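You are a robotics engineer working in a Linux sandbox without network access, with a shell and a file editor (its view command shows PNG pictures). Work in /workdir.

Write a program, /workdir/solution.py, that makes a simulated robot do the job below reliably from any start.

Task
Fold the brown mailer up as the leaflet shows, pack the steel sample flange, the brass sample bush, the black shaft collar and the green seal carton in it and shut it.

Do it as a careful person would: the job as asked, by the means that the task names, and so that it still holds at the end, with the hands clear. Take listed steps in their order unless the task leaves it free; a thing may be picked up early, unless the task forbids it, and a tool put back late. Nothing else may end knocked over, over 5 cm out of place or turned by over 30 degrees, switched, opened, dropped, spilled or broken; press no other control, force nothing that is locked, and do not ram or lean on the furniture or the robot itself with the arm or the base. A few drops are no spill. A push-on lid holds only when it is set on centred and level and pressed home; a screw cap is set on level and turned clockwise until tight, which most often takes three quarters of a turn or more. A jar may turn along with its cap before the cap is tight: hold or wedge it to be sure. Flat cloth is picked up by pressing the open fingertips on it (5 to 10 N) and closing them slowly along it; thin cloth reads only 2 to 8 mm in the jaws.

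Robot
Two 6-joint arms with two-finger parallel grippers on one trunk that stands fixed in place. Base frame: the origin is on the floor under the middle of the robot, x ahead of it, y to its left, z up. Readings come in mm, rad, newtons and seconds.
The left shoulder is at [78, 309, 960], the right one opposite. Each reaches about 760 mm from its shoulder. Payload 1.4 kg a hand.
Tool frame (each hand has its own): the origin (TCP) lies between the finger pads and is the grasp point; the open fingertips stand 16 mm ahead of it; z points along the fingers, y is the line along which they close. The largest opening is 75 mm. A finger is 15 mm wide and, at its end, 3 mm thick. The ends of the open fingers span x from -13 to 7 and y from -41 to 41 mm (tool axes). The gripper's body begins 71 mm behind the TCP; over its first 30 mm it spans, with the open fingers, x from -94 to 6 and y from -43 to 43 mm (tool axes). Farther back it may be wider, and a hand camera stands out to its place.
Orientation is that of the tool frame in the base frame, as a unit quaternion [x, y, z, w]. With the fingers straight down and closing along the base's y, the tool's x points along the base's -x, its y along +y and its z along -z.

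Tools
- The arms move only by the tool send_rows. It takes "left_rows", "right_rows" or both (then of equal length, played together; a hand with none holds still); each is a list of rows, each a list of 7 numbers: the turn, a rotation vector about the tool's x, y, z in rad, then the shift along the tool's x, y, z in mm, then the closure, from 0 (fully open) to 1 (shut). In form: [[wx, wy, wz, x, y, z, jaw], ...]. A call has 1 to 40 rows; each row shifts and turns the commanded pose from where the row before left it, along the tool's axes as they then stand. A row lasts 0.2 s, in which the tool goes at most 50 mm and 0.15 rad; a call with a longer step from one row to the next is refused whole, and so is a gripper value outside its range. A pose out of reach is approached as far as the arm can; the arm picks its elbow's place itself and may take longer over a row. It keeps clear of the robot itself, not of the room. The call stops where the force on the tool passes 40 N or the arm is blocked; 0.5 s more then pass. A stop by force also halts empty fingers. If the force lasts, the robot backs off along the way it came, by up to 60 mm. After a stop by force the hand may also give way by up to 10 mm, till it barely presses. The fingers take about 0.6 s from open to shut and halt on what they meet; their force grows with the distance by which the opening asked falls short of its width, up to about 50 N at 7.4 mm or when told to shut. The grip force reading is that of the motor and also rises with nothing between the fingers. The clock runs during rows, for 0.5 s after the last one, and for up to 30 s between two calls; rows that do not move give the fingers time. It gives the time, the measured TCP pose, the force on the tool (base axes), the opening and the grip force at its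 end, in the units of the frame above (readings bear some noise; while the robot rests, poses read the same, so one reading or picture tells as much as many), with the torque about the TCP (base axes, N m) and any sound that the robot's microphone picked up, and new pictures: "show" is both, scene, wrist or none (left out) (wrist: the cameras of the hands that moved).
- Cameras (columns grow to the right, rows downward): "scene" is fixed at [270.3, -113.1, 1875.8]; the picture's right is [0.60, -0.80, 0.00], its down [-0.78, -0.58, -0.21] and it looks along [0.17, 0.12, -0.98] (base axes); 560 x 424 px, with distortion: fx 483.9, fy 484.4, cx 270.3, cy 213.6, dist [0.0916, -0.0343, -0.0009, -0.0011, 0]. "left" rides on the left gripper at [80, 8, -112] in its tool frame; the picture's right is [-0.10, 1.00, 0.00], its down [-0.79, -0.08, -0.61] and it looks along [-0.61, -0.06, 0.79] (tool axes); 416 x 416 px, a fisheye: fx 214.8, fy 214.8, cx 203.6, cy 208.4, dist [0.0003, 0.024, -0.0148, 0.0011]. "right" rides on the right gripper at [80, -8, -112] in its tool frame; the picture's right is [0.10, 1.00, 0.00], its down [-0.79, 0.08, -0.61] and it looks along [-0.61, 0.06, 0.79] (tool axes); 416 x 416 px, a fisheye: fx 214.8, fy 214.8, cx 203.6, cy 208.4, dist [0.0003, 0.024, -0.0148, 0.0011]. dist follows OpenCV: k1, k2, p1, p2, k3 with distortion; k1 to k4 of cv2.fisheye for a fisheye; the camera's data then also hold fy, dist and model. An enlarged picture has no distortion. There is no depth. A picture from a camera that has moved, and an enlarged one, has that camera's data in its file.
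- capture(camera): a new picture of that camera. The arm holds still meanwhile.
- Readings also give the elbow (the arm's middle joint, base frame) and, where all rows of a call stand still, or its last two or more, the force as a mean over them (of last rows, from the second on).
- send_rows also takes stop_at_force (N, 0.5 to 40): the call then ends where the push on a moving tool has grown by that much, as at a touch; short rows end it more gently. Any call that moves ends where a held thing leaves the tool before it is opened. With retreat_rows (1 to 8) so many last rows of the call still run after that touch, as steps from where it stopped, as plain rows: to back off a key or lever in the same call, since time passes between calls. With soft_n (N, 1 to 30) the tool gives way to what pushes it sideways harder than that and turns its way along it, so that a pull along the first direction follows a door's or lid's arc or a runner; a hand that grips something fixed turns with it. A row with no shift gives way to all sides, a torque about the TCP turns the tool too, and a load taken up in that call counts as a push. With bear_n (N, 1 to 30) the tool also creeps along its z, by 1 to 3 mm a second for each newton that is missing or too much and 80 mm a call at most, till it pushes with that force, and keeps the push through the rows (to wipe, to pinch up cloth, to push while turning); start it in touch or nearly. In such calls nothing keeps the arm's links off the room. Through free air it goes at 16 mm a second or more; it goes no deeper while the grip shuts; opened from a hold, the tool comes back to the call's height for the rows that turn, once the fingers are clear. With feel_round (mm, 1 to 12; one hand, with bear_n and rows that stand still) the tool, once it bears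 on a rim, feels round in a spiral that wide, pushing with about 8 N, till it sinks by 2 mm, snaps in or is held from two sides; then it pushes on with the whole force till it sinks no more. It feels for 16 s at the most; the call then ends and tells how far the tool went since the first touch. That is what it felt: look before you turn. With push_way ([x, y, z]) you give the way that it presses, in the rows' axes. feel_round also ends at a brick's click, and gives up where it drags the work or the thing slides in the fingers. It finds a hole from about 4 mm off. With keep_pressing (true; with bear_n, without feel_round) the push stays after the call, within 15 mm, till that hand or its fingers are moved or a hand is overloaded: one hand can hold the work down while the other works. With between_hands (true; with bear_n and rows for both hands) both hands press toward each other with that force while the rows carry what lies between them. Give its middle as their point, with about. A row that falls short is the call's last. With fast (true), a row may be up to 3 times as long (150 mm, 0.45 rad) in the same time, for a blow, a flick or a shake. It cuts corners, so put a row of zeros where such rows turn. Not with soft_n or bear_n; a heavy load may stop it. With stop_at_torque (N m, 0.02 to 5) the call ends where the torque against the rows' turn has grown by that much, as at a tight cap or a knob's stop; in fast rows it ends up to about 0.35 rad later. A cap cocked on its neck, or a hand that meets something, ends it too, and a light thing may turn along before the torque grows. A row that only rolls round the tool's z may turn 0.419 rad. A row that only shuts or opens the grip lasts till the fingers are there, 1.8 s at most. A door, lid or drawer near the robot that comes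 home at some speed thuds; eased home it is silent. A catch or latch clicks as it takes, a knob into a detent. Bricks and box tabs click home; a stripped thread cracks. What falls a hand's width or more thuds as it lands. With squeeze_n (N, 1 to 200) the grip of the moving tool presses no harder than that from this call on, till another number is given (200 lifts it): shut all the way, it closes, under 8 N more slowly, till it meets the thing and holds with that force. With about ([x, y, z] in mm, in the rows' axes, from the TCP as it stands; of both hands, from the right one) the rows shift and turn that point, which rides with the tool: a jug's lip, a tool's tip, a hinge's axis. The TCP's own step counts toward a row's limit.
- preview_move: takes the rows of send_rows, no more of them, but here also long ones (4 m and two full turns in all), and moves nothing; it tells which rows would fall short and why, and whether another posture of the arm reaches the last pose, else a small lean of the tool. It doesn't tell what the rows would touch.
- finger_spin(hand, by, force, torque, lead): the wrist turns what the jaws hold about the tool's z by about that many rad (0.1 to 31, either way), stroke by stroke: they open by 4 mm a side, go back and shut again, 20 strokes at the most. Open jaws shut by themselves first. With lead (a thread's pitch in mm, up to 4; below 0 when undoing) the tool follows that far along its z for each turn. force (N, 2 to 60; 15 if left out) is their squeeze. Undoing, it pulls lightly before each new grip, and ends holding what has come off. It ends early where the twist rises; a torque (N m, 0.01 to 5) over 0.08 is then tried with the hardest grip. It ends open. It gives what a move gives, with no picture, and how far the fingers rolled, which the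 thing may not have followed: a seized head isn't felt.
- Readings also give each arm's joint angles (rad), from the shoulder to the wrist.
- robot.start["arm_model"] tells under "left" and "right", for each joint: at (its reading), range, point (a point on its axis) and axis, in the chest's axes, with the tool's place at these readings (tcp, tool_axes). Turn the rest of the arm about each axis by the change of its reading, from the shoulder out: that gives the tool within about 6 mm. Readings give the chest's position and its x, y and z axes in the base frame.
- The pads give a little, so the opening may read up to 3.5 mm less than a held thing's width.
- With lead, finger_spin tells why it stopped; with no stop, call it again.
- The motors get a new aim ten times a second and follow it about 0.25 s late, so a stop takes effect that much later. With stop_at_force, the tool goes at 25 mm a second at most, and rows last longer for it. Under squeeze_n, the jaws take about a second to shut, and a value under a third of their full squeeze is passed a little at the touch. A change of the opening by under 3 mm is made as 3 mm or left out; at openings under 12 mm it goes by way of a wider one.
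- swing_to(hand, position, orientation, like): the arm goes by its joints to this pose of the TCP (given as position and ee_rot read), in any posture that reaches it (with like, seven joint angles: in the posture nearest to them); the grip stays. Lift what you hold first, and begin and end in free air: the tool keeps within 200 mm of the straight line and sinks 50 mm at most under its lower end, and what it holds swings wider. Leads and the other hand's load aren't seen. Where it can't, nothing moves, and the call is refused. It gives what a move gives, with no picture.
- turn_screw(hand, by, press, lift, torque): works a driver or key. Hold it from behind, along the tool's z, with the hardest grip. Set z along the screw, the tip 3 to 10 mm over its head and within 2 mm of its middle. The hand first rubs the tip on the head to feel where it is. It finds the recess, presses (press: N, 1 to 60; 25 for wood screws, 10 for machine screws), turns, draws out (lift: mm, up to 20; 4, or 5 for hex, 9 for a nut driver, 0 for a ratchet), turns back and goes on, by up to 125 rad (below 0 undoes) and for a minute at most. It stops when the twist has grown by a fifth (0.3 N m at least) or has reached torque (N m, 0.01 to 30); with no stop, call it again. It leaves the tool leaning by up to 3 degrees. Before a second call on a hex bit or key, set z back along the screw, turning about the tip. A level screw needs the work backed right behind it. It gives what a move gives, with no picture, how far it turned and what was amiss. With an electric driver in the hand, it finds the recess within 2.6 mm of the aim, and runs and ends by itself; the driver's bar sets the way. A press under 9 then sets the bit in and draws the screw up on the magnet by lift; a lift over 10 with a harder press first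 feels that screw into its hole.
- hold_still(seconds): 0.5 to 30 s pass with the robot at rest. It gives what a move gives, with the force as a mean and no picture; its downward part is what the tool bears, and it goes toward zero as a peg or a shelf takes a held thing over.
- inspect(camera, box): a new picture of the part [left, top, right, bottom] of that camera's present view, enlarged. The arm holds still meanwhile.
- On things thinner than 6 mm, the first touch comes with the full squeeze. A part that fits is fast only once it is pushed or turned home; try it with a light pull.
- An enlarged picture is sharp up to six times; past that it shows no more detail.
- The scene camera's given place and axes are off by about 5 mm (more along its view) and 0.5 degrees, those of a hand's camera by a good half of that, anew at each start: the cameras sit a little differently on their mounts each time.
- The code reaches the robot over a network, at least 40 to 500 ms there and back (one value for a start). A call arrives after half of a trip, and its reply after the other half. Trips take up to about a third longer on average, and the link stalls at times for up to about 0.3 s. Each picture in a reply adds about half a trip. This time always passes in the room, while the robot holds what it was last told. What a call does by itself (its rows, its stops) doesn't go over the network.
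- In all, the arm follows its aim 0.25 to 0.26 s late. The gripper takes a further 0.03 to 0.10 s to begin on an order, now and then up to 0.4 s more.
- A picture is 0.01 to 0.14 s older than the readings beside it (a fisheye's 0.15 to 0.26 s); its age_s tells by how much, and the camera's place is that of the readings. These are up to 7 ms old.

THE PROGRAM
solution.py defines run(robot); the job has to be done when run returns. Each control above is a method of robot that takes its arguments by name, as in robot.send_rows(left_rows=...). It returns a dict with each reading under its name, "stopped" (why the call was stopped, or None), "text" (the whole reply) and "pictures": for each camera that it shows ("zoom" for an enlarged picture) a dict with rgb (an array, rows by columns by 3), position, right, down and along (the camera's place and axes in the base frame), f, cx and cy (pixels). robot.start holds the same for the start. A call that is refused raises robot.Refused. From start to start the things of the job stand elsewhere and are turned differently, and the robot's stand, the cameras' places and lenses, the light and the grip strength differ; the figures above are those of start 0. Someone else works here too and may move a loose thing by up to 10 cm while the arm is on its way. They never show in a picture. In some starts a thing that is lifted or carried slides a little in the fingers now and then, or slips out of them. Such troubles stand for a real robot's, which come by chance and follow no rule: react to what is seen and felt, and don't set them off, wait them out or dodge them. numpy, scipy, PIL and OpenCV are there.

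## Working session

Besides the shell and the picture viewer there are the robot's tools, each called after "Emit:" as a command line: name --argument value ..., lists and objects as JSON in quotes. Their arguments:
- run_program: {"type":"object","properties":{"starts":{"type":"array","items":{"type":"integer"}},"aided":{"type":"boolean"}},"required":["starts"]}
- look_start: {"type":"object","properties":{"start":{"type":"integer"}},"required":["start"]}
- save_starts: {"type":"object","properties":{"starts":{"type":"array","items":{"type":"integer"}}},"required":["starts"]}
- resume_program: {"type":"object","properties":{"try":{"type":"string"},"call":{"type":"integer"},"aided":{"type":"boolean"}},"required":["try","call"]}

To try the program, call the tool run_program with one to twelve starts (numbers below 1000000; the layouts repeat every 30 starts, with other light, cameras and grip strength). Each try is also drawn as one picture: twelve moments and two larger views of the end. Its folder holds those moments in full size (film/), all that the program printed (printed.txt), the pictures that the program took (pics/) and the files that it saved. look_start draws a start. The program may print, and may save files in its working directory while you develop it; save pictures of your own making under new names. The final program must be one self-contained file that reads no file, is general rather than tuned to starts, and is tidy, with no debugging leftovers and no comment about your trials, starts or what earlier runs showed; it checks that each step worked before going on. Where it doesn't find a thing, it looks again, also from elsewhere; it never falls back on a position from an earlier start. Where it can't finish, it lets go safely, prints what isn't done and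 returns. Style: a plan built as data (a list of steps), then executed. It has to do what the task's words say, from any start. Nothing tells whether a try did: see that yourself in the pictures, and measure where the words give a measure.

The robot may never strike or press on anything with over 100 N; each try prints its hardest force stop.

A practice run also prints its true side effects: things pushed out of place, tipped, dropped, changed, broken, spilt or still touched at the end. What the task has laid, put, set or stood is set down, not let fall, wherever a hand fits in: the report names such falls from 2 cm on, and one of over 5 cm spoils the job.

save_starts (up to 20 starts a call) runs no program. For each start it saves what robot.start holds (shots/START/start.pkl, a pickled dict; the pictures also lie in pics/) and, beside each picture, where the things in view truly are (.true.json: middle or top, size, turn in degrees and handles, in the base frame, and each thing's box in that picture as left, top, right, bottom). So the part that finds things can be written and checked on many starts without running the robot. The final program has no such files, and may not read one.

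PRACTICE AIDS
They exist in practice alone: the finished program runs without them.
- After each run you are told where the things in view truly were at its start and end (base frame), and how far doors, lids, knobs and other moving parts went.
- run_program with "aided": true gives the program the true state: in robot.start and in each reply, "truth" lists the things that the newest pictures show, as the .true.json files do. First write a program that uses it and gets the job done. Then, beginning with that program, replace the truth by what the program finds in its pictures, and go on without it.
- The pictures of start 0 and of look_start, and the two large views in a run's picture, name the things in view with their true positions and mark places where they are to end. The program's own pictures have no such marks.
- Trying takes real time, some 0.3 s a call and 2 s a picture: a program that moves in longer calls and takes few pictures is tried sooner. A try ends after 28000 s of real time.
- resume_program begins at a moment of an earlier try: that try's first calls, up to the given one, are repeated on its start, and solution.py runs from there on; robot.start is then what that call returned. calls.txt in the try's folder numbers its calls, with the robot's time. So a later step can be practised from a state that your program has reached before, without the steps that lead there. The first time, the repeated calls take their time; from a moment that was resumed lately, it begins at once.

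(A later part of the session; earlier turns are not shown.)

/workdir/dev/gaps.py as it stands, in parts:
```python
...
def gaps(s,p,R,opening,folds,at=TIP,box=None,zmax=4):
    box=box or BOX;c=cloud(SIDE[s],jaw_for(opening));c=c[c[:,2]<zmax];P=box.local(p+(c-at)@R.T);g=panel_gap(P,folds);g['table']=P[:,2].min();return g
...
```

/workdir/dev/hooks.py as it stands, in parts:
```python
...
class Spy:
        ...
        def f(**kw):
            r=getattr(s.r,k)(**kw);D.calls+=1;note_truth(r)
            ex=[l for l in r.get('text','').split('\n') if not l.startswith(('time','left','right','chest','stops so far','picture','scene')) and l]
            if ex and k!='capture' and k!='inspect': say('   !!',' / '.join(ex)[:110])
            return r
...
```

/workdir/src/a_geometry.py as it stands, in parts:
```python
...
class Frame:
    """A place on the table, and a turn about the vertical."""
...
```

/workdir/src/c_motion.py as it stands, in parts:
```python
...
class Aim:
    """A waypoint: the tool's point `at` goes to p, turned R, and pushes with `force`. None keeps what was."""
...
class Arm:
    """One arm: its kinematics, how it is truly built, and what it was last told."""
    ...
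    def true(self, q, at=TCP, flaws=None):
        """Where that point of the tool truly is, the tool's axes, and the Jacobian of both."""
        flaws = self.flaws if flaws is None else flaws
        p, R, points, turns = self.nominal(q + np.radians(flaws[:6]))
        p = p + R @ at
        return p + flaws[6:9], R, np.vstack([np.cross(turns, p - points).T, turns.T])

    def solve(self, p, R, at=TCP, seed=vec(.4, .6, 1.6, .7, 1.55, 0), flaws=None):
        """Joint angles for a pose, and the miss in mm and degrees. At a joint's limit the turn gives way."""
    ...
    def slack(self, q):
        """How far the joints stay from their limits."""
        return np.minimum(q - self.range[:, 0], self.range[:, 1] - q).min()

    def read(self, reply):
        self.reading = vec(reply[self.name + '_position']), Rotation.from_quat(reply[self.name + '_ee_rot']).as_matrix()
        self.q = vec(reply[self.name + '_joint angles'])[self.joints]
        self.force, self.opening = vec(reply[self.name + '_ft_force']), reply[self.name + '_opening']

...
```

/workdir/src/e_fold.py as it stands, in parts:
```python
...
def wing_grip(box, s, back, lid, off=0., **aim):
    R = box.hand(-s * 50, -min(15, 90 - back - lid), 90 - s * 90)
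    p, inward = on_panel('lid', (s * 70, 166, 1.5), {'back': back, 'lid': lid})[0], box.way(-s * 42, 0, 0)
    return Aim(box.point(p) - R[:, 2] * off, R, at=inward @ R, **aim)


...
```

Emit:
run_program --starts '[18,11,24,1,2,3,4,6]' --aided true

```text
start 18: the program ran to its end; ended at 602 s after 326 calls; force stops 0; side effects: sample box left dust is still touched; picture: runs/060_start18/film.png
truly, at the start (base frame, mm): brown mailer middle [342.0, -94.0, 721.0], turned -82.0 degrees; steel sample flange middle [280.0, 221.0, 729.0], turned 166.0 degrees; brown mailer inside top [346.0, -93.0, 723.0], turned -82.0 degrees; brass sample bush middle [354.0, 233.0, 730.0], turned -38.0 degrees; black shaft collar middle [445.0, -372.0, 729.0], turned 124.0 degrees; green seal carton middle [354.0, -369.0, 729.0], turned 108.0 degrees; brown mailer left inner wall middle [315.0, 91.0, 721.0], turned to -0.0 degrees (shut 90.0, open 0.0); brown mailer left wall top middle [320.0, 60.0, 721.0], turned to -0.0 degrees (shut 90.0, open 0.0); brown mailer right outer wall middle [360.0, -215.0, 721.0], turned to -0.0 degrees (shut 90.0, open 0.0); brown mailer right wall top middle [365.0, -247.0, 721.0], turned to -0.0 degrees (shut 90.0, open 0.0); brown mailer right front ear middle [280.0, -216.0, 721.0], turned to -0.0 degrees (shut 90.0, open 0.0); brown mailer left outer wall middle [324.0, 28.0, 721.0], turned to -0.0 degrees (shut 90.0, open 0.0); brown mailer right inner wall middle [369.0, -278.0, 721.0], turned to -0.0 degrees (shut 90.0, open 0.0); brown mailer left back ear middle [404.0, 29.0, 721.0], turned to 0.0 degrees (shut 90.0, open 0.0); brown mailer left front ear middle [248.0, 6.0, 721.0], turned to -0.0 degrees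 (shut 90.0, open 0.0); brown mailer right back ear middle [437.0, -193.0, 721.0], turned to 0.0 degrees (shut 90.0, open 0.0)
truly, at the end (base frame, mm): brown mailer middle [324.0, 27.0, 723.0], turned -95.0 degrees; steel sample flange middle [580.0, 466.0, 729.0], turned -130.0 degrees; brown mailer inside top [328.0, 27.0, 724.0], turned -95.0 degrees; brass sample bush middle [496.0, 466.0, 730.0], turned -60.0 degrees; black shaft collar middle [445.0, -372.0, 729.0], turned 124.0 degrees; green seal carton middle [354.0, -369.0, 729.0], turned 108.0 degrees; brown mailer left lid wing middle [416.0, 122.0, 825.0], turned to 3.2 degrees (shut 90.0, open 0.0); brown mailer right lid wing middle [400.0, -83.0, 824.0], turned to 0.4 degrees (shut 90.0, open 0.0); brown mailer left back ear middle [369.0, 112.0, 754.0], turned to 93.9 degrees (shut 90.0, open 0.0); brown mailer lid middle [409.0, 20.0, 824.0], turned to -2.3 degrees (shut 90.0, open 0.0); brown mailer tuck flap middle [434.0, 18.0, 895.0], turned to -0.3 degrees (shut 90.0, open 0.0); brown mailer left inner wall middle [339.0, 191.0, 782.0], turned to 1.2 degrees (shut 90.0, open 0.0); brown mailer left wall top middle [337.0, 167.0, 762.0], turned to 1.1 degrees (shut 90.0, open 0.0); brown mailer left outer wall middle [334.0, 142.0, 741.0], turned to 39.0 degrees (shut 90.0, open 0.0); brown mailer back wall middle [384.0, 22.0, 749.0], turned to 74.3 degrees (shut 90.0, open 0.0); brown mailer left front ear middle [301.0, 118.0, 753.0], turned to 93.5 degrees (shut 90.0, open 0.0)
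truly, parts that move: brown mailer left inner wall turns from 90 (shut) to 0 (open) degrees: -0 at the start, -0 to 7.1 on the way, 1.2 at the end; brown mailer left wall top turns from 90 (shut) to 0 (open) degrees: -0 at the start, -0 to 8.2 on the way, 1.1 at the end; brown mailer right outer wall turns from 90 (shut) to 0 (open) degrees: -0 at the start, -0.9 to 89.7 on the way, 41.8 at the end; brown mailer right wall top turns from 90 (shut) to 0 (open) degrees: -0 at the start, -0 to 8.2 on the way, 1.4 at the end; brown mailer right front ear turns from 90 (shut) to 0 (open) degrees: -0 at the start, -14.6 to 161.9 on the way, 93.9 at the end; brown mailer left outer wall turns from 90 (shut) to 0 (open) degrees: -0 at the start, -0 to 89 on the way, 39 at the end; brown mailer right inner wall turns from 90 (shut) to 0 (open) degrees: -0 at the start, -0 to 7.1 on the way, 1.3 at the end; brown mailer left back ear turns from 90 (shut) to 0 (open) degrees: 0 at the start, -13.9 to 162.3 on the way, 93.9 at the end
Could not clear the left of the table: a move was stopped: stopped in row 3 (left hand): the held thing left the tool; the commanded pose is now the measured one.
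Could not raise the right side: the right outer panel stands at 1 degrees only.
Could not roll and lock the right side: the back panel stands at 72 degrees only.

start 11: the program ran to its end; ended at 978 s after 568 calls; force stops 0; side effects: none; picture: runs/060_start11/film.png
truly, at the start (base frame, mm): brown mailer middle [470.0, -146.0, 721.0], turned -53.0 degrees; steel sample flange middle [533.0, 315.0, 729.0], turned 157.0 degrees; brown mailer inside top [474.0, -144.0, 723.0], turned -53.0 degrees; brass sample bush middle [483.0, 210.0, 730.0], turned 140.0 degrees; black shaft collar middle [455.0, -424.0, 729.0], turned 147.0 degrees; green seal carton middle [669.0, -376.0, 729.0], turned -179.0 degrees; brown mailer front wall middle [406.0, -194.0, 721.0], turned to 0.0 degrees (shut 90.0, open 0.0); brown mailer right front ear middle [474.0, -283.0, 721.0], turned to -0.0 degrees (shut 90.0, open 0.0); brown mailer left front ear middle [340.0, -103.0, 721.0], turned to -0.0 degrees (shut 90.0, open 0.0); brown mailer left inner wall middle [359.0, 4.0, 721.0], turned to -0.0 degrees (shut 90.0, open 0.0); brown mailer left wall top middle [378.0, -22.0, 721.0], turned to -0.0 degrees (shut 90.0, open 0.0); brown mailer right outer wall middle [544.0, -244.0, 721.0], turned to -0.0 degrees (shut 90.0, open 0.0); brown mailer left outer wall middle [397.0, -48.0, 721.0], turned to -0.0 degrees (shut 90.0, open 0.0); brown mailer right wall top middle [563.0, -270.0, 721.0], turned to -0.0 degrees (shut 90.0, open 0.0); brown mailer right inner wall middle [582.0, -295.0, 721.0], turned to -0.0 degrees (shut 90.0, open 0.0); brown mailer back wall middle [535.0, -98.0, 721.0], turned to -0.0 degrees (shut 90.0, open 0.0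)
truly, at the end (base frame, mm): brown mailer right wall top middle [423.0, -87.0, 780.0], turned to 81.8 degrees (shut 90.0, open 0.0); brown mailer left wall top middle [426.0, 93.0, 780.0], turned to 79.4 degrees (shut 90.0, open 0.0); brown mailer right lid wing middle [424.0, -78.0, 756.0], turned to 93.1 degrees (shut 90.0, open 0.0); brown mailer left lid wing middle [427.0, 84.0, 756.0], turned to 92.9 degrees (shut 90.0, open 0.0); brown mailer right inner wall middle [423.0, -83.0, 752.0], turned to 97.5 degrees (shut 90.0, open 0.0); brown mailer right outer wall middle [423.0, -91.0, 751.0], turned to 89.6 degrees (shut 90.0, open 0.0); brown mailer left inner wall middle [426.0, 89.0, 753.0], turned to 99.7 degrees (shut 90.0, open 0.0); brown mailer left outer wall middle [426.0, 96.0, 751.0], turned to 89.6 degrees (shut 90.0, open 0.0); brown mailer lid middle [425.0, 3.0, 777.0], turned to 91.4 degrees (shut 90.0, open 0.0); brown mailer front wall middle [372.0, 4.0, 750.0], turned to 89.1 degrees (shut 90.0, open 0.0); brown mailer tuck flap middle [375.0, 4.0, 749.0], turned to 88.2 degrees (shut 90.0, open 0.0); brown mailer back wall middle [475.0, 2.0, 751.0], turned to 91.3 degrees (shut 90.0, open 0.0)
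truly, parts that move: brown mailer front wall turns from 90 (shut) to 0 (open) degrees: 0 at the start, 0 to 141.2 on the way, 89.1 at the end; brown mailer right front ear turns from 90 (shut) to 0 (open) degrees: -0 at the start, -10 to 160.2 on the way, 89.5 at the end; brown mailer left front ear turns from 90 (shut) to 0 (open) degrees: -0 at the start, -10 to 161.4 on the way, 89.5 at the end; brown mailer left inner wall turns from 90 (shut) to 0 (open) degrees: -0 at the start, -0 to 110.2 on the way, 99.7 at the end; brown mailer left wall top turns from 90 (shut) to 0 (open) degrees: -0 at the start, -0.1 to 98.4 on the way, 79.4 at the end; brown mailer right outer wall turns from 90 (shut) to 0 (open) degrees: -0 at the start, -0 to 90.6 on the way, 89.6 at the end; brown mailer left outer wall turns from 90 (shut) to 0 (open) degrees: -0 at the start, -0 to 90.6 on the way, 89.6 at the end; brown mailer right wall top turns from 90 (shut) to 0 (open) degrees: -0 at the start, -0 to 94.5 on the way, 81.8 at the end
Could not pack the black shaft collar: a move was stopped: stopped in row 5 (right hand): the held thing left the tool; the commanded pose is now the measured one.
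The mailer is folded, packed and shut.

start 24: the program ran to its end; ended at 1021 s after 591 calls; force stops 0; side effects: none; picture: runs/060_start24/film.png
truly, at the start (base frame, mm): brown mailer middle [473.0, -49.0, 721.0], turned -91.0 degrees; steel sample flange middle [593.0, 198.0, 729.0], turned -28.0 degrees; brown mailer inside top [477.0, -49.0, 723.0], turned -91.0 degrees; brass sample bush middle [677.0, 139.0, 730.0], turned -61.0 degrees; black shaft collar middle [437.0, -379.0, 729.0], turned -39.0 degrees; green seal carton middle [636.0, -343.0, 729.0], turned -45.0 degrees; brown mailer right front ear middle [392.0, -161.0, 721.0], turned to -0.0 degrees (shut 90.0, open 0.0); brown mailer right wall top middle [470.0, -204.0, 721.0], turned to -0.0 degrees (shut 90.0, open 0.0); brown mailer right inner wall middle [470.0, -236.0, 721.0], turned to -0.0 degrees (shut 90.0, open 0.0); brown mailer right outer wall middle [471.0, -172.0, 721.0], turned to -0.0 degrees (shut 90.0, open 0.0); brown mailer front wall middle [392.0, -48.0, 721.0], turned to 0.0 degrees (shut 90.0, open 0.0); brown mailer right back ear middle [550.0, -163.0, 721.0], turned to 0.0 degrees (shut 90.0, open 0.0); brown mailer back wall middle [553.0, -50.0, 721.0], turned to -0.0 degrees (shut 90.0, open 0.0); brown mailer left front ear middle [395.0, 64.0, 721.0], turned to -0.0 degrees (shut 90.0, open 0.0); brown mailer right lid wing middle [631.0, -155.0, 721.0], turned to 0.0 degrees (shut 90.0, open 0.0); brown mailer left outer wall middle [474.0, 73.0, 721.0], turned to -0.0 degrees (shut 90.0, open 0.0)
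truly, at the end (base frame, mm): brown mailer right wall top middle [413.0, -93.0, 780.0], turned to 81.8 degrees (shut 90.0, open 0.0); brown mailer left wall top middle [414.0, 87.0, 780.0], turned to 81.9 degrees (shut 90.0, open 0.0); brown mailer right lid wing middle [414.0, -84.0, 756.0], turned to 94.0 degrees (shut 90.0, open 0.0); brown mailer right inner wall middle [413.0, -90.0, 752.0], turned to 97.5 degrees (shut 90.0, open 0.0); brown mailer left lid wing middle [415.0, 78.0, 756.0], turned to 91.7 degrees (shut 90.0, open 0.0); brown mailer right outer wall middle [413.0, -97.0, 751.0], turned to 89.6 degrees (shut 90.0, open 0.0); brown mailer left inner wall middle [414.0, 83.0, 752.0], turned to 97.3 degrees (shut 90.0, open 0.0); brown mailer left outer wall middle [414.0, 90.0, 751.0], turned to 89.6 degrees (shut 90.0, open 0.0); brown mailer lid middle [414.0, -3.0, 777.0], turned to 91.4 degrees (shut 90.0, open 0.0); brown mailer front wall middle [362.0, -3.0, 750.0], turned to 89.2 degrees (shut 90.0, open 0.0); brown mailer back wall middle [465.0, -4.0, 751.0], turned to 91.2 degrees (shut 90.0, open 0.0)
truly, parts that move: brown mailer right front ear turns from 90 (shut) to 0 (open) degrees: -0 at the start, -10.8 to 161.4 on the way, 89.4 at the end; brown mailer right wall top turns from 90 (shut) to 0 (open) degrees: -0 at the start, -0 to 94.3 on the way, 81.8 at the end; brown mailer right inner wall turns from 90 (shut) to 0 (open) degrees: -0 at the start, -0 to 112 on the way, 97.5 at the end; brown mailer right outer wall turns from 90 (shut) to 0 (open) degrees: -0 at the start, -0 to 90.5 on the way, 89.6 at the end; brown mailer front wall turns from 90 (shut) to 0 (open) degrees: 0 at the start, 0 to 141.6 on the way,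 89.2 at the end; brown mailer right back ear turns from 90 (shut) to 0 (open) degrees: 0 at the start, -15.3 to 156.3 on the way, 89.4 at the end; brown mailer back wall turns from 90 (shut) to 0 (open) degrees: -0 at the start, -0 to 143.4 on the way, 91.2 at the end; brown mailer left front ear turns from 90 (shut) to 0 (open) degrees: -0 at the start, -10.8 to 161.4 on the way, 89.4 at the end
Could not fold the back wall up: the card does not give way as it should.
The mailer is folded, packed and shut.

start 1: the program ran to its end; ended at 972 s after 563 calls; force stops 0; side effects: none; picture: runs/060_start1/film.png
truly, at the start (base frame, mm): brown mailer middle [448.0, 155.0, 721.0], turned -68.0 degrees; steel sample flange middle [526.0, 396.0, 729.0], turned -169.0 degrees; brown mailer inside top [452.0, 156.0, 723.0], turned -68.0 degrees; brass sample bush middle [623.0, 416.0, 730.0], turned -5.0 degrees; black shaft collar middle [577.0, -61.0, 729.0], turned -105.0 degrees; green seal carton middle [663.0, -325.0, 729.0], turned -59.0 degrees; brown mailer left front ear middle [333.0, 229.0, 721.0], turned to -0.0 degrees (shut 90.0, open 0.0); brown mailer left outer wall middle [402.0, 268.0, 721.0], turned to -0.0 degrees (shut 90.0, open 0.0); brown mailer front wall middle [374.0, 125.0, 721.0], turned to 0.0 degrees (shut 90.0, open 0.0); brown mailer left wall top middle [390.0, 298.0, 721.0], turned to -0.0 degrees (shut 90.0, open 0.0); brown mailer left inner wall middle [378.0, 327.0, 721.0], turned to -0.0 degrees (shut 90.0, open 0.0); brown mailer left back ear middle [479.0, 288.0, 721.0], turned to 0.0 degrees (shut 90.0, open 0.0); brown mailer back wall middle [523.0, 185.0, 721.0], turned to -0.0 degrees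 (shut 90.0, open 0.0); brown mailer right front ear middle [417.0, 21.0, 721.0], turned to -0.0 degrees (shut 90.0, open 0.0); brown mailer right outer wall middle [494.0, 41.0, 721.0], turned to -0.0 degrees (shut 90.0, open 0.0); brown mailer left lid wing middle [558.0, 310.0, 721.0], turned to 0.0 degrees (shut 90.0, open 0.0)
truly, at the end (base frame, mm): brown mailer right wall top middle [400.0, -89.0, 780.0], turned to 80.5 degrees (shut 90.0, open 0.0); brown mailer left wall top middle [376.0, 90.0, 780.0], turned to 82.0 degrees (shut 90.0, open 0.0); brown mailer right lid wing middle [400.0, -80.0, 756.0], turned to 92.2 degrees (shut 90.0, open 0.0); brown mailer left lid wing middle [379.0, 81.0, 756.0], turned to 92.7 degrees (shut 90.0, open 0.0); brown mailer right inner wall middle [400.0, -85.0, 752.0], turned to 98.7 degrees (shut 90.0, open 0.0); brown mailer left inner wall middle [377.0, 86.0, 752.0], turned to 97.3 degrees (shut 90.0, open 0.0); brown mailer left outer wall middle [376.0, 93.0, 751.0], turned to 89.6 degrees (shut 90.0, open 0.0); brown mailer right outer wall middle [401.0, -92.0, 751.0], turned to 89.6 degrees (shut 90.0, open 0.0); brown mailer lid middle [389.0, 1.0, 777.0], turned to 91.4 degrees (shut 90.0, open 0.0); brown mailer front wall middle [337.0, -6.0, 750.0], turned to 89.1 degrees (shut 90.0, open 0.0); brown mailer back wall middle [439.0, 7.0, 751.0], turned to 91.3 degrees (shut 90.0, open 0.0)
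truly, parts that move: brown mailer left front ear turns from 90 (shut) to 0 (open) degrees: -0 at the start, -16 to 161.3 on the way, 89.4 at the end; brown mailer left outer wall turns from 90 (shut) to 0 (open) degrees: -0 at the start, -0.9 to 90.5 on the way, 89.6 at the end; brown mailer front wall turns from 90 (shut) to 0 (open) degrees: 0 at the start, 0 to 143.7 on the way, 89.1 at the end; brown mailer left wall top turns from 90 (shut) to 0 (open) degrees: -0 at the start, -0 to 98.5 on the way, 82 at the end; brown mailer left inner wall turns from 90 (shut) to 0 (open) degrees: -0 at the start, -0 to 108.9 on the way, 97.3 at the end; brown mailer left back ear turns from 90 (shut) to 0 (open) degrees: 0 at the start, -12.1 to 154.6 on the way, 89.5 at the end; brown mailer back wall turns from 90 (shut) to 0 (open) degrees: -0 at the start, -0.1 to 141.9 on the way, 91.3 at the end; brown mailer right front ear turns from 90 (shut) to 0 (open) degrees: -0 at the start, -16 to 161.4 on the way, 89.5 at the end
The mailer is folded, packed and shut.

start 2: the program ran to its end; ended at 999 s after 580 calls; force stops 0; side effects: none; picture: runs/060_start2/film.png
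truly, at the start (base frame, mm): brown mailer middle [393.0, 41.0, 721.0], turned -120.0 degrees; steel sample flange middle [593.0, 308.0, 729.0], turned 70.0 degrees; brown mailer inside top [397.0, 39.0, 723.0], turned -120.0 degrees; brass sample bush middle [451.0, 365.0, 730.0], turned 139.0 degrees; black shaft collar middle [622.0, -182.0, 729.0], turned 102.0 degrees; green seal carton middle [464.0, -298.0, 729.0], turned -83.0 degrees; brown mailer right wall top middle [317.0, -93.0, 721.0], turned to -0.0 degrees (shut 90.0, open 0.0); brown mailer left front ear middle [380.0, 178.0, 721.0], turned to -0.0 degrees (shut 90.0, open 0.0); brown mailer right inner wall middle [301.0, -120.0, 721.0], turned to -0.0 degrees (shut 90.0, open 0.0); brown mailer right outer wall middle [333.0, -65.0, 721.0], turned to -0.0 degrees (shut 90.0, open 0.0); brown mailer right back ear middle [406.0, -95.0, 721.0], turned to 0.0 degrees (shut 90.0, open 0.0); brown mailer right front ear middle [269.0, -17.0, 721.0], turned to -0.0 degrees (shut 90.0, open 0.0); brown mailer front wall middle [324.0, 81.0, 721.0], turned to 0.0 degrees (shut 90.0, open 0.0); brown mailer left outer wall middle [454.0, 148.0, 721.0], turned to -0.0 degrees (shut 90.0, open 0.0); brown mailer left wall top middle [470.0, 176.0, 721.0], turned to -0.0 degrees (shut 90.0, open 0.0); brown mailer left inner wall middle [486.0, 203.0, 721.0], turned to -0.0 degrees (shut 90.0, open 0.0)
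truly, at the end (base frame, mm): brown mailer right wall top middle [408.0, -79.0, 780.0], turned to 80.9 degrees (shut 90.0, open 0.0); brown mailer left wall top middle [413.0, 102.0, 780.0], turned to 81.9 degrees (shut 90.0, open 0.0); brown mailer right lid wing middle [409.0, -70.0, 756.0], turned to 92.5 degrees (shut 90.0, open 0.0); brown mailer right inner wall middle [408.0, -75.0, 752.0], turned to 98.3 degrees (shut 90.0, open 0.0); brown mailer right outer wall middle [408.0, -82.0, 751.0], turned to 89.6 degrees (shut 90.0, open 0.0); brown mailer left lid wing middle [414.0, 92.0, 756.0], turned to 93.0 degrees (shut 90.0, open 0.0); brown mailer left inner wall middle [413.0, 98.0, 752.0], turned to 97.3 degrees (shut 90.0, open 0.0); brown mailer left outer wall middle [414.0, 105.0, 751.0], turned to 89.6 degrees (shut 90.0, open 0.0); brown mailer lid middle [411.0, 12.0, 777.0], turned to 91.4 degrees (shut 90.0, open 0.0); brown mailer front wall middle [359.0, 13.0, 750.0], turned to 89.1 degrees (shut 90.0, open 0.0); brown mailer tuck flap middle [362.0, 13.0, 749.0], turned to 88.2 degrees (shut 90.0, open 0.0); brown mailer back wall middle [461.0, 10.0, 751.0], turned to 91.3 degrees (shut 90.0, open 0.0)
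truly, parts that move: brown mailer right wall top turns from 90 (shut) to 0 (open) degrees: -0 at the start, -0 to 97.2 on the way, 80.9 at the end; brown mailer left front ear turns from 90 (shut) to 0 (open) degrees: -0 at the start, -12.5 to 161 on the way, 89.4 at the end; brown mailer right inner wall turns from 90 (shut) to 0 (open) degrees: -0 at the start, -0 to 110.2 on the way, 98.3 at the end; brown mailer right outer wall turns from 90 (shut) to 0 (open) degrees: -0 at the start, -0 to 90.5 on the way, 89.6 at the end; brown mailer right back ear turns from 90 (shut) to 0 (open) degrees: 0 at the start, -13 to 159 on the way, 89.4 at the end; brown mailer right front ear turns from 90 (shut) to 0 (open) degrees: -0 at the start, -12.5 to 161.1 on the way, 89.4 at the end; brown mailer front wall turns from 90 (shut) to 0 (open) degrees: 0 at the start, 0 to 142.4 on the way, 89.1 at the end; brown mailer left outer wall turns from 90 (shut) to 0 (open) degrees: -0 at the start, -0 to 90.5 on the way, 89.6 at the end
Could not pack the steel sample flange: the steel sample flange is not in the fingers.
The mailer is folded, packed and shut.

start 3: the program ran to its end; ended at 860 s after 453 calls; force stops 0; side effects: none; picture: runs/060_start3/film.png
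truly, at the start (base frame, mm): brown mailer middle [387.0, 27.0, 721.0], turned -90.0 degrees; steel sample flange middle [505.0, 419.0, 729.0], turned 58.0 degrees; brown mailer inside top [391.0, 27.0, 723.0], turned -90.0 degrees; brass sample bush middle [330.0, 317.0, 730.0], turned 64.0 degrees; black shaft collar middle [581.0, -182.0, 729.0], turned 97.0 degrees; green seal carton middle [406.0, -259.0, 729.0], turned -142.0 degrees; brown mailer right front ear middle [308.0, -85.0, 721.0], turned to -0.0 degrees (shut 90.0, open 0.0); brown mailer left wall top middle [388.0, 182.0, 721.0], turned to -0.0 degrees (shut 90.0, open 0.0); brown mailer left outer wall middle [388.0, 150.0, 721.0], turned to -0.0 degrees (shut 90.0, open 0.0); brown mailer left inner wall middle [388.0, 214.0, 721.0], turned to -0.0 degrees (shut 90.0, open 0.0); brown mailer left front ear middle [309.0, 140.0, 721.0], turned to -0.0 degrees (shut 90.0, open 0.0); brown mailer right outer wall middle [387.0, -95.0, 721.0], turned to -0.0 degrees (shut 90.0, open 0.0); brown mailer right wall top middle [387.0, -128.0, 721.0], turned to -0.0 degrees (shut 90.0, open 0.0); brown mailer right inner wall middle [387.0, -159.0, 721.0], turned to -0.0 degrees (shut 90.0, open 0.0); brown mailer front wall middle [307.0, 28.0, 721.0], turned to 0.0 degrees (shut 90.0, open 0.0); brown mailer left back ear middle [467.0, 140.0, 721.0], turned to 0.0 degrees (shut 90.0, open 0.0)
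truly, at the end (base frame, mm): brown mailer middle [420.0, 1.0, 721.0], turned -91.0 degrees; steel sample flange middle [505.0, 419.0, 729.0], turned 58.0 degrees; brown mailer inside top [424.0, 1.0, 723.0], turned -91.0 degrees; brass sample bush middle [407.0, 457.0, 730.0], turned 99.0 degrees; black shaft collar middle [408.0, -456.0, 729.0], turned 107.0 degrees; green seal carton middle [577.0, -452.0, 729.0], turned -63.0 degrees; brown mailer right lid wing middle [471.0, -103.0, 830.0], turned to -1.4 degrees (shut 90.0, open 0.0); brown mailer left lid wing middle [474.0, 103.0, 830.0], turned to -0.7 degrees (shut 90.0, open 0.0); brown mailer tuck flap middle [474.0, 0.0, 905.0], turned to -0.6 degrees (shut 90.0, open 0.0); brown mailer right wall top middle [419.0, -89.0, 780.0], turned to 80.8 degrees (shut 90.0, open 0.0); brown mailer left wall top middle [422.0, 91.0, 780.0], turned to 85.6 degrees (shut 90.0, open 0.0); brown mailer lid middle [472.0, 0.0, 829.0], turned to -1.9 degrees (shut 90.0, open 0.0); brown mailer right inner wall middle [419.0, -85.0, 752.0], turned to 98.4 degrees (shut 90.0, open 0.0); brown mailer right outer wall middle [418.0, -92.0, 751.0], turned to 89.6 degrees (shut 90.0, open 0.0); brown mailer left outer wall middle [422.0, 95.0, 751.0], turned to 89.5 degrees (shut 90.0, open 0.0); brown mailer left inner wall middle [422.0, 88.0, 752.0], turned to 93.6 degrees (shut 90.0, open 0.0)
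truly, parts that move: brown mailer right front ear turns from 90 (shut) to 0 (open) degrees: -0 at the start, -12.7 to 161.2 on the way, 89.4 at the end; brown mailer left wall top turns from 90 (shut) to 0 (open) degrees: -0 at the start, -0.1 to 98.1 on the way, 85.6 at the end; brown mailer left outer wall turns from 90 (shut) to 0 (open) degrees: -0 at the start, -0 to 90.5 on the way, 89.5 at the end; brown mailer left inner wall turns from 90 (shut) to 0 (open) degrees: -0 at the start, -0 to 110.5 on the way, 93.6 at the end; brown mailer left front ear turns from 90 (shut) to 0 (open) degrees: -0 at the start, -12.7 to 161.4 on the way, 89.5 at the end; brown mailer right outer wall turns from 90 (shut) to 0 (open) degrees: -0 at the start, -0 to 90.5 on the way, 89.6 at the end; brown mailer right wall top turns from 90 (shut) to 0 (open) degrees: -0 at the start, -0 to 96.3 on the way, 80.8 at the end; brown mailer right inner wall turns from 90 (shut) to 0 (open) degrees: -0 at the start, -0 to 111.2 on the way, 98.4 at the end
Could not clear the right of the table: the green seal carton does not keep its place.
Could not pack the steel sample flange: the steel sample flange does not keep its place.
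Could not pack the steel sample flange: the steel sample flange does not keep its place.
Could not pack the steel sample flange: the steel sample flange does not keep its place.
Could not pack the steel sample flange: the steel sample flange does not keep its place.
Not done: pack the steel sample flange; pack the brass sample bush; pack the black shaft collar; pack the green seal carton; fold the left wing in; fold the right wing in; fold the flap; shut the lid.

start 4: the program ran to its end; ended at 402 s after 184 calls; force stops 0; side effects: none; picture: runs/060_start4/film.png
truly, at the start (base frame, mm): brown mailer middle [459.0, -147.0, 721.0], turned -102.0 degrees; steel sample flange middle [440.0, 139.0, 729.0], turned -24.0 degrees; brown mailer inside top [463.0, -148.0, 723.0], turned -102.0 degrees; brass sample bush middle [657.0, 74.0, 730.0], turned -63.0 degrees; black shaft collar middle [589.0, -423.0, 729.0], turned -118.0 degrees; green seal carton middle [576.0, -513.0, 729.0], turned -82.0 degrees; brown mailer right inner wall middle [421.0, -329.0, 721.0], turned to -0.0 degrees (shut 90.0, open 0.0); brown mailer right wall top middle [428.0, -298.0, 721.0], turned to -0.0 degrees (shut 90.0, open 0.0); brown mailer right front ear middle [359.0, -241.0, 721.0], turned to -0.0 degrees (shut 90.0, open 0.0); brown mailer right outer wall middle [434.0, -267.0, 721.0], turned to -0.0 degrees (shut 90.0, open 0.0)
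truly, at the end (base frame, mm): brown mailer middle [384.0, -27.0, 721.0], turned 0.0 degrees; steel sample flange middle [392.0, 456.0, 729.0], turned -40.0 degrees; brown mailer inside top [384.0, -23.0, 723.0], turned 0.0 degrees; brass sample bush middle [470.0, 459.0, 730.0], turned -72.0 degrees; black shaft collar middle [589.0, -423.0, 729.0], turned -118.0 degrees; green seal carton middle [576.0, -513.0, 729.0], turned -82.0 degrees; brown mailer left front ear middle [271.0, -81.0, 749.0], turned to -1.0 degrees (shut 90.0, open 0.0); brown mailer front wall middle [384.0, -81.0, 750.0], turned to 85.1 degrees (shut 90.0, open 0.0); brown mailer left outer wall middle [261.0, -27.0, 721.0], turned to -1.2 degrees (shut 90.0, open 0.0); brown mailer left wall top middle [229.0, -27.0, 720.0], turned to 0.1 degrees (shut 90.0, open 0.0); brown mailer left back ear middle [272.0, 29.0, 749.0], turned to -1.2 degrees (shut 90.0, open 0.0); brown mailer left lid wing middle [281.0, 40.0, 829.0], turned to 0.9 degrees (shut 90.0, open 0.0); brown mailer back wall middle [384.0, 28.0, 750.0], turned to 82.0 degrees (shut 90.0, open 0.0); brown mailer left inner wall middle [197.0, -27.0, 720.0], turned to 0.1 degrees (shut 90.0, open 0.0); brown mailer lid middle [384.0, 40.0, 828.0], turned to -1.2 degrees (shut 90.0, open 0.0); brown mailer tuck flap middle [384.0, 53.0, 902.0], turned to -0.9 degrees (shut 90.0, open 0.0)
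truly, parts that move: brown mailer right inner wall turns from 90 (shut) to 0 (open) degrees: -0 at the start, -0 to 0.1 on the way, 0 at the end; brown mailer right wall top turns from 90 (shut) to 0 (open) degrees: -0 at the start, -0 to 0.3 on the way, 0 at the end; brown mailer right front ear turns from 90 (shut) to 0 (open) degrees: -0 at the start, -12.9 to 0.4 on the way, -0.9 at the end; brown mailer right outer wall turns from 90 (shut) to 0 (open) degrees: -0 at the start, -0 to 0.5 on the way, -0 at the end; brown mailer right back ear turns from 90 (shut) to 0 (open) degrees: 0 at the start, -11.4 to 0.6 on the way, -1.2 at the end; brown mailer right lid wing turns from 90 (shut) to 0 (open) degrees: 0 at the start, 0 to 0.5 on the way, 0.4 at the end; brown mailer front wall turns from 90 (shut) to 0 (open) degrees: 0 at the start, 0 to 142.5 on the way, 85.1 at the end; brown mailer back wall turns from 90 (shut) to 0 (open) degrees: -0 at the start, -0.1 to 141.6 on the way, 82 at the end
Could not turn the mailer: the front wall is not in the fingers.
Could not turn the mailer: the front wall is not in the fingers.

start 6: the program ran to its end; ended at 1015 s after 556 calls; force stops 0; side effects: none; picture: runs/060_start6/film.png
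truly, at the start (base frame, mm): brown mailer middle [418.0, -70.0, 721.0], turned -97.0 degrees; steel sample flange middle [386.0, 281.0, 729.0], turned 176.0 degrees; brown mailer inside top [422.0, -71.0, 723.0], turned -97.0 degrees; brass sample bush middle [548.0, 138.0, 730.0], turned -7.0 degrees; black shaft collar middle [586.0, -376.0, 729.0], turned 172.0 degrees; green seal carton middle [610.0, -284.0, 729.0], turned 77.0 degrees; brown mailer left front ear middle [354.0, 51.0, 721.0], turned to -0.0 degrees (shut 90.0, open 0.0); brown mailer front wall middle [339.0, -60.0, 721.0], turned to 0.0 degrees (shut 90.0, open 0.0); brown mailer left outer wall middle [434.0, 51.0, 721.0], turned to -0.0 degrees (shut 90.0, open 0.0); brown mailer left wall top middle [438.0, 83.0, 721.0], turned to -0.0 degrees (shut 90.0, open 0.0); brown mailer left inner wall middle [442.0, 114.0, 721.0], turned to -0.0 degrees (shut 90.0, open 0.0); brown mailer right front ear middle [325.0, -172.0, 721.0], turned to -0.0 degrees (shut 90.0, open 0.0); brown mailer left back ear middle [511.0, 31.0, 721.0], turned to 0.0 degrees (shut 90.0, open 0.0); brown mailer back wall middle [498.0, -81.0, 721.0], turned to -0.0 degrees (shut 90.0, open 0.0); brown mailer right outer wall middle [402.0, -192.0, 721.0], turned to -0.0 degrees (shut 90.0, open 0.0); brown mailer right inner wall middle [394.0, -255.0, 721.0], turned to -0.0 degrees (shut 90.0, open 0.0)
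truly, at the end (base frame, mm): brown mailer left wall top middle [398.0, 106.0, 780.0], turned to 80.5 degrees (shut 90.0, open 0.0); brown mailer right wall top middle [403.0, -74.0, 780.0], turned to 81.6 degrees (shut 90.0, open 0.0); brown mailer left lid wing middle [399.0, 97.0, 756.0], turned to 92.3 degrees (shut 90.0, open 0.0); brown mailer right lid wing middle [403.0, -65.0, 756.0], turned to 92.9 degrees (shut 90.0, open 0.0); brown mailer left inner wall middle [398.0, 102.0, 752.0], turned to 98.7 degrees (shut 90.0, open 0.0); brown mailer left outer wall middle [398.0, 109.0, 751.0], turned to 89.6 degrees (shut 90.0, open 0.0); brown mailer right inner wall middle [402.0, -71.0, 752.0], turned to 97.6 degrees (shut 90.0, open 0.0); brown mailer right outer wall middle [403.0, -78.0, 751.0], turned to 89.6 degrees (shut 90.0, open 0.0); brown mailer lid middle [400.0, 16.0, 777.0], turned to 91.4 degrees (shut 90.0, open 0.0); brown mailer front wall middle [348.0, 15.0, 750.0], turned to 89.2 degrees (shut 90.0, open 0.0); brown mailer back wall middle [451.0, 17.0, 751.0], turned to 91.2 degrees (shut 90.0, open 0.0)
truly, parts that move: brown mailer left front ear turns from 90 (shut) to 0 (open) degrees: -0 at the start, -12.3 to 161.3 on the way, 89.5 at the end; brown mailer front wall turns from 90 (shut) to 0 (open) degrees: 0 at the start, 0 to 142.3 on the way, 89.2 at the end; brown mailer left outer wall turns from 90 (shut) to 0 (open) degrees: -0 at the start, -0 to 90.5 on the way, 89.6 at the end; brown mailer left wall top turns from 90 (shut) to 0 (open) degrees: -0 at the start, -0 to 98.1 on the way, 80.5 at the end; brown mailer left inner wall turns from 90 (shut) to 0 (open) degrees: -0 at the start, -0 to 113.4 on the way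, 98.7 at the end; brown mailer right front ear turns from 90 (shut) to 0 (open) degrees: -0 at the start, -12.3 to 161.2 on the way, 89.5 at the end; brown mailer left back ear turns from 90 (shut) to 0 (open) degrees: 0 at the start, -13.6 to 158.4 on the way, 89.5 at the end; brown mailer back wall turns from 90 (shut) to 0 (open) degrees: -0 at the start, -0.1 to 142.7 on the way, 91.2 at the end
The mailer is folded, packed and shut.
```

```bash
cd /workdir; awk '/12 raise the right/,/enough/' runs/060_start18/log.txt | cut -c1-165; echo; awk '/8 turn the mailer/,/enough/' runs/060_start4/log.txt | cut -c1-165; grep -B3 "8 turn the mailer" runs/060_start4/log.txt | head -4| cut -c1-165; grep learn runs/060_start4/log.txt runs/060_start3/log.txt | cut -c1-200
```

```text
== c260 t504 12 raise the right side
c261 R 50,-53,37 e0,1,2 F-1,1,-0 op24
c262 R 65,-54,119 e-3,2,1 F-2,-0,-1 op24
c263 R 67,-55,130 e-1,1,-0 F-0,-0,-2 op24
   look c266 err 0,0,-0.5 fw 87(86) rfe 83(94) lfe 84(94) fl -9(-0) lbe 83(94)
c267 L -64,-55,117 e1,-1,-2 F-0,-0,1 op30
c268 L -65,-56,83 e-0,-1,-0 F1,-0,0 op30
c269 L -53,-54,36 e0,-1,0 F-2,-1,1 op30
c270 L -52,-53,36 e1,0,1 F-0,-1,0 op2 @426,15,-91,0
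c271 L -52,-55,33 e1,-2,-2 F-1,0,12 op2
   look c273 err -0,1,-0.4 fw 89(88) rfe 83(94) lfe 84(94) lbe 84(94)
c274 R 249,-12,59 e-1,3,-1 F-1,-1,1
c275 L -60,-57,41 e-1,-2,-0 F1,1,-1 op2 R 239,-16,15 e-1,-1,-1 F-1,-2,2 fw=86 @423,20,-91,3
c276 R 193,-17,8 e-1,-2,-1 F0,2,-0 bw=67 @425,24,-91,3
c277 L -44,-54,33 e9,1,-3 F-2,0,9 op2 @431,6,-90,0
c278 R 154,-17,80 e-4,-2,3 F2,1,-0
c279 R 86,-18,100 e-0,-3,-2 F1,-1,0
c280 R 233,-17,70 e-2,-2,-0 F-1,-2,0
c281 R 233,-15,132 e-2,0,2 F0,0,-1
   look c284 err -0,0,-0.7 rfe 84(94) lfe 84(94) bw 66(67) rbe 85(97) lbe 85(94) ro 1(1)
TROUBLE Trouble('the right outer panel stands at 1 degrees only')
== c284 t540 12 stand clear
c285 L -51,-58,35 e2,0,2 F-1,-1,-0 op24 @432,4,-91,0
c286 L -72,-62,118 e-0,-2,2 F1,-0,-1 op24
c287 L -72,-62,133 e0,-1,3 F-1,0,-1 op24
   look c290 err 0,0,-0.2 rfe 84(94) lfe 84(94) bw 66(68) fl -8(-0) rbe 87(97) lbe 85(94) ro 1(1)
== c290 t548 12 raise the right side
   look c294 err 0,1,-0.3 fw 87(86) rfe 84(94) lfe 84(94) fl -10(-0) rbe 88(97) lbe 85(94)
c295 L -65,-55,117 e0,-0,-2 F-0,-1,1 op30
c296 L -63,-54,81 e2,0,-3 F0,-1,2 op30
c297 L -52,-53,35 e1,0,-1 F0,1,0 op30
c298 L -52,-52,35 e1,1,-1 F-0,-0,0 op2 @434,4,-91,0
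c299 L -52,-55,32 e1,-2,-4 F-1,-0,13 op2
   look c301 err -0,1,-0.1 fw 89(88) rfe 84(94) lfe 84(94) lbe 86(94)
c302 R 249,-16,63 e-1,-1,3 F0,-1,1
c303 L -59,-55,41 e0,0,-0 F1,1,-1 op2 R 240,-15,14 e0,-0,-2 F0,1,0 @434,5,-91,9
c304 R 196,-14,7 e2,1,-2 F1,1,-0
c305 L -53,-57,31 e-0,-2,-4 F-2,-1,13 op2 ro=9 rt=5 ri=5 fw=88 @434,6,-91,0
c306 R 157,-14,77 e-1,1,-0 F2,2,-2 ro=46 rt=8 ri=7
c307 R 86,-16,100 e0,-1,-1 F2,3,-0 ro=90
c308 R 234,-13,73 e-1,2,3 F-2,-4,1 ro=42 rt=1 ri=1
c309 R 236,-13,131 e1,2,1 F-0,-1,-2
   look c312 err -0,0,-0.0 rfe 84(94) lfe 84(94) bw 67(68) rbe 82(97) lbe 86(94) ro 41(42)
== c312 t582 13 roll and lock the right side
c313 L -52,-57,28 e-1,-0,-3 F-0,1,1 op24
c314 L -69,-61,111 e1,-1,-3 F-0,-1,-2 op24
c315 L -67,-59,128 e2,0,-2 F-0,0,-1 op24
   look c318 err -0,0,-0.1 rfe 84(94) lfe 84(94) bw 67(68) fl -10(-0) rbe 82(97) lbe 86(94)
c319 L -121,149,148 e2,41,-3 F2,-8,-3 op50
c321 L -121,134,133 e2,25,-18 F1,4,-3 op50
c322 L -70,58,125 e-0,-38,18 F0,6,-0 op50 @432,4,-90,0
c323 L -70,59,126 e-0,-38,19 F-1,2,0 op2 bw=75 lw=-3 @398,9,-91,2
c324 L -80,-14,119 e-10,-71,4 F-1,4,8 op2 lw=3 @324,27,-95,1
   look c326 err -0,2,-0.0 rfe 84(94) lfe 84(94) bw 72(74) lid -0(-2) rbe 82(97) lbe 86(94)
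TROUBLE Trouble('the back panel stands at 72 degrees only')
== c326 t602 enough

== c166 t357 8 turn the mailer
c168 L -110,-55,129 e0,-0,-1 F-1,3,0 op30
c169 L -77,-55,88 e-0,-1,9 F0,-0,1 op30
c170 L -77,-55,88 e-24,-2,52 F-0,1,0 op30
c171 L -77,-55,88 e-24,-2,52 F-0,-0,0
TROUBLE Trouble('the front wall is not in the fingers')
== c171 t374 8 stand clear
c172 L -102,-54,134 e-25,1,47 F-0,-1,-0 op22
c173 L -137,-56,209 e-25,1,46 F0,1,-1 op22
c174 L -137,-56,209 e-25,1,46 F0,-0,-1 op22
c175 L -45,140,232 e-30,3,52 F0,-1,0
c177 L -15,136,189 e0,-1,9 F1,1,1
   look c179 err 1,0,-0.4 fw 101(85) bw 83(82)
== c179 t386 8 turn the mailer
c181 L -110,-54,126 e-0,1,-4 F-0,1,1 op30
c182 L -78,-55,86 e-2,-1,6 F1,-1,-0 op30
c183 L -78,-54,85 e-25,-1,49 F-0,-0,0 op30
c184 L -79,-52,82 e-26,1,47 F-1,-0,0
TROUBLE Trouble('the front wall is not in the fingers')
== c184 t402 enough
c162 L 6,184,85 e2,-1,0 F-0,-0,-1 rfe=-13 rbe=-1 bw=83 lid=-1 lfe=-13 lbe=-11
c163 R 25,-185,87 e-0,-0,2 F-1,1,0 rfe=-1 fw=85 lfe=-1 lbe=-1 @384,-27,0,0
   look c166 err -0,0,-0.5 fw 95(85) bw 84(82) lid -5(-1)
== c166 t357 8 turn the mailer
runs/060_start4/log.txt:   learn [ 0.6 -0.3  0.1 -2.7  1.4  2.8 -4.8 -2.  -0.   1.   2.  -0.   0.  -0.1 -0. ] [0.4 0.1 0.3 0.4 0.7 0.3 0.6 1. ]
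runs/060_start4/log.txt:   learn [ 0.6 -0.2  0.1 -2.7  1.4  2.8 -4.9 -1.9 -0.1  1.1  2.1 -0.   0.  -0.1 -0. ] [0.4 0.2 0.3 0.4 0.7 0.3 0.6 1.1]
runs/060_start4/log.txt:   learn [-0.5  0.1  0.5  1.3 -0.7  0.5 13.3 -0.6 -2.8 -2.7  0.8 -3.3 -0.2  0.1 -0. ] [0.2 0.1 1.1 0.9 0.2 0.3 0.3 0.3]
runs/060_start4/log.txt:   learn [-0.4  0.1  0.5  1.3 -0.7  0.5 13.5 -0.3 -3.  -2.7  0.8 -3.3 -0.2  0.1 -0. ] [0.2 0.1 1.2 0.9 0.2 0.3 0.2 0.3]
runs/060_start3/log.txt:   learn [ -0.4   0.1   0.9  -2.6   0.2  -0.7 -22.7   0.5   2.2  -0.8  -2.6  -1.    0.1  -0.2   0. ] [1.  0.9 1.4 2.3 3.6 1.1 2.2 0.9]
runs/060_start3/log.txt:   learn [ -0.4   0.1   0.9  -2.6   0.2  -0.8 -23.1   0.6   2.   -0.9  -2.6  -1.    0.1  -0.2   0. ] [1.1 0.9 1.4 2.3 3.4 1.  2.3 0.9]
runs/060_start3/log.txt:   learn [-0.2 -0.1  0.2  1.2 -0.3  0.5 -9.7 -0.5 -3.5  0.2  0.1  1.9 -0.1  0.  -0. ] [0.4 0.6 1.3 1.  1.4 0.2 0.4 1.2]
runs/060_start3/log.txt:   learn [-0.2 -0.1  0.3  1.2 -0.3  0.5 -9.8 -0.5 -3.5  0.2  0.1  1.9 -0.1  0.  -0. ] [0.4 0.6 1.3 1.  1.4 0.2 0.4 1.3]
```

```bash
cd /workdir; cat > /tmp/w1.py <<'E'
exec(open('/workdir/dev/gaps.py').read())
def load(run,step,last=True):
    S=pickle.load(open('/workdir/runs/%s/states.pkl'%run,'rb'));L=[pickle.loads(v) for k,v in sorted(S.items())];L=[x for x in L if x[6]==step];return L[-1 if last else 0]
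def arms_of(st):
    out={}
    for s,d in st[0].items():
        a=Arm.__new__(Arm);a.__dict__.update(d);a.aim=Aim();a.aim.__dict__.update(d['aim']);out[s]=a
    return out
if 'W1' not in globals():
  for run in ('060_start18','059_start18','060_start11','060_start24','060_start1','060_start2','060_start3','060_start6'):
    st=load(run,13,False);A=arms_of(st);box=Frame(st[1][0],st[1][1]);f=st[3]['folds'];a=A[-1]
    for off in (70,0):
        aim=wing_grip(box,-1,f['back'],f['lid'],off);q,e,l=a.solve(aim.p,aim.R,aim.at)
        print(run,off,box.o[:2],'bw %.0f'%f['back'],'q',q.round(2).tolist(),'miss %.1f %.1f'%(e,l),'slack %.2f'%a.slack(q),a.flaws[3:6])
  print(a.range.round(2).tolist())
E
python3 /tmp/w1.py; head -c 600 runs/060_start18/calls.txt; grep -n "^31[89]\|^32[01]" runs/060_start18/calls.txt | cut -c1-300
```

```text
060_start18 70 [413.1  -5.7] bw 67 q [0.09, 1.08, 0.71, 1.43, 0.74, -1.59] miss 0.0 0.0 slack 0.10 [ 6.3 -1.9 -0.6]
060_start18 0 [413.1  -5.7] bw 67 q [0.2, 1.01, 1.01, 1.06, 0.72, -1.42] miss 0.0 0.0 slack 0.47 [ 6.3 -1.9 -0.6]
059_start18 70 [401.9   1.6] bw 66 q [0.07, 1.02, 0.83, 1.39, 0.74, -1.62] miss 0.0 0.0 slack 0.14 [ 6.2 -1.9 -0.6]
059_start18 0 [401.9   1.6] bw 66 q [0.19, 0.97, 1.1, 1.04, 0.72, -1.44] miss 0.0 0.0 slack 0.50 [ 6.2 -1.9 -0.6]
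060_start11 70 [402.8   5.4] bw 66 q [0.07, 1.07, 0.74, 1.48, 0.69, -1.57] miss 0.0 0.0 slack 0.06 [ 0.3  0.5 -0.2]
060_start11 0 [402.8   5.4] bw 66 q [0.18, 1.01, 1.02, 1.12, 0.68, -1.39] miss 0.0 0.0 slack 0.41 [ 0.3  0.5 -0.2]
060_start24 70 [401.6   2.8] bw 67 q [0.08, 1.1, 0.69, 1.49, 0.68, -1.63] miss 0.0 0.5 slack 0.05 [1.7 0.9 3.5]
060_start24 0 [401.6   2.8] bw 67 q [0.19, 1.04, 0.96, 1.15, 0.67, -1.47] miss 0.0 0.0 slack 0.39 [1.7 0.9 3.5]
060_start1 70 [400.  -3.] bw 67 q [0.07, 0.93, 1.01, 1.33, 0.71, -1.56] miss 0.0 0.0 slack 0.20 [ 1.9 -0.5 -0.8]
060_start1 0 [400.  -3.] bw 67 q [0.19, 0.91, 1.23, 1.0, 0.69, -1.38] miss 0.0 0.0 slack 0.54 [ 1.9 -0.5 -0.8]
060_start2 70 [398.5  -0.5] bw 68 q [0.06, 0.97, 0.92, 1.4, 0.73, -1.53] miss 0.0 0.0 slack 0.13 [ 2.9 -1.4 -5.4]
060_start2 0 [398.5  -0.5] bw 68 q [0.18, 0.93, 1.17, 1.06, 0.71, -1.35] miss 0.0 0.0 slack 0.48 [ 2.9 -1.4 -5.4]
060_start3 70 [405.    1.3] bw 68 q [0.08, 1.08, 0.71, 1.49, 0.7, -1.58] miss 0.0 0.2 slack 0.05 [ 1.2 -0.3  0.5]
060_start3 0 [405.    1.3] bw 68 q [0.19, 1.03, 1.0, 1.13, 0.69, -1.41] miss 0.0 0.0 slack 0.40 [ 1.2 -0.3  0.5]
060_start6 70 [402.9   3.4] bw 66 q [0.05, 1.0, 0.89, 1.46, 0.69, -1.6] miss 0.0 0.0 slack 0.08 [-0.5  1.1 -1.2]
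060_start6 0 [402.9   3.4] bw 66 q [0.16, 0.96, 1.14, 1.11, 0.67, -1.42] miss 0.0 0.0 slack 0.42 [-0.5  1.1 -1.2]
[[-2.58, 3.02], [-1.54, 2.06], [0.03, 3.05], [-1.54, 1.54], [0.03, 3.11], [-2.06, 2.06]]
1 0.8 s send_rows
2 3.8 s send_rows
3 3.9 s capture
4 9.0 s send_rows
5 9.1 s capture
6 12.2 s send_rows
7 12.2 s capture
8 15.7 s send_rows
9 15.8 s capture
10 18.6 s send_rows
11 18.7 s capture
12 23.4 s send_rows
13 23.5 s capture
14 26.1 s send_rows
15 26.2 s capture
16 30.2 s send_rows
17 30.3 s capture
18 32.8 s send_rows
19 32.9 s capture
20 36.9 s send_rows
21 37.0 s capture
22 46.4 s send_rows
23 46.5 s capture
24 50.3 s send_rows
25 50.4 s capture
26 54.7 s send_rows
27 54.8 s capture
28 59.2 s send_rows
29 59.3 s capture
30 63.8 s send_rows
31 63.9 s capture
32 67.3 s send_rows
33 7318:318 589.2 s capture
319:319 594.0 s send_rows
320:320 595.1 s hold_still
321:321 596.1 s send_rows
```

```bash
cd /workdir; ls runs/060_start18/film | tr '\n' ' '; python3 - <<'E'
import json,glob
for n in range(30):
    T=json.load(open(f'/workdir/shots/{n}/pics/000_scene.true.json'))['things']
    print(n,[(x['name'],[round(v) for v in x['centre']],x.get('size'),x.get('yaw')) for x in T if 'mailer' not in x['name'] and x['name'].split()[-1] not in('flange','bush','collar','carton')][:2]) if n in (0,18) else 0
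E
```

```text
00_0s.png 01_23s.png 02_55s.png 03_82s.png 04_109s.png 05_136s.png 06_186s.png 07_238s.png 08_297s.png 09_383s.png 10_500s.png 11_602s.png 0 []
18 []
```

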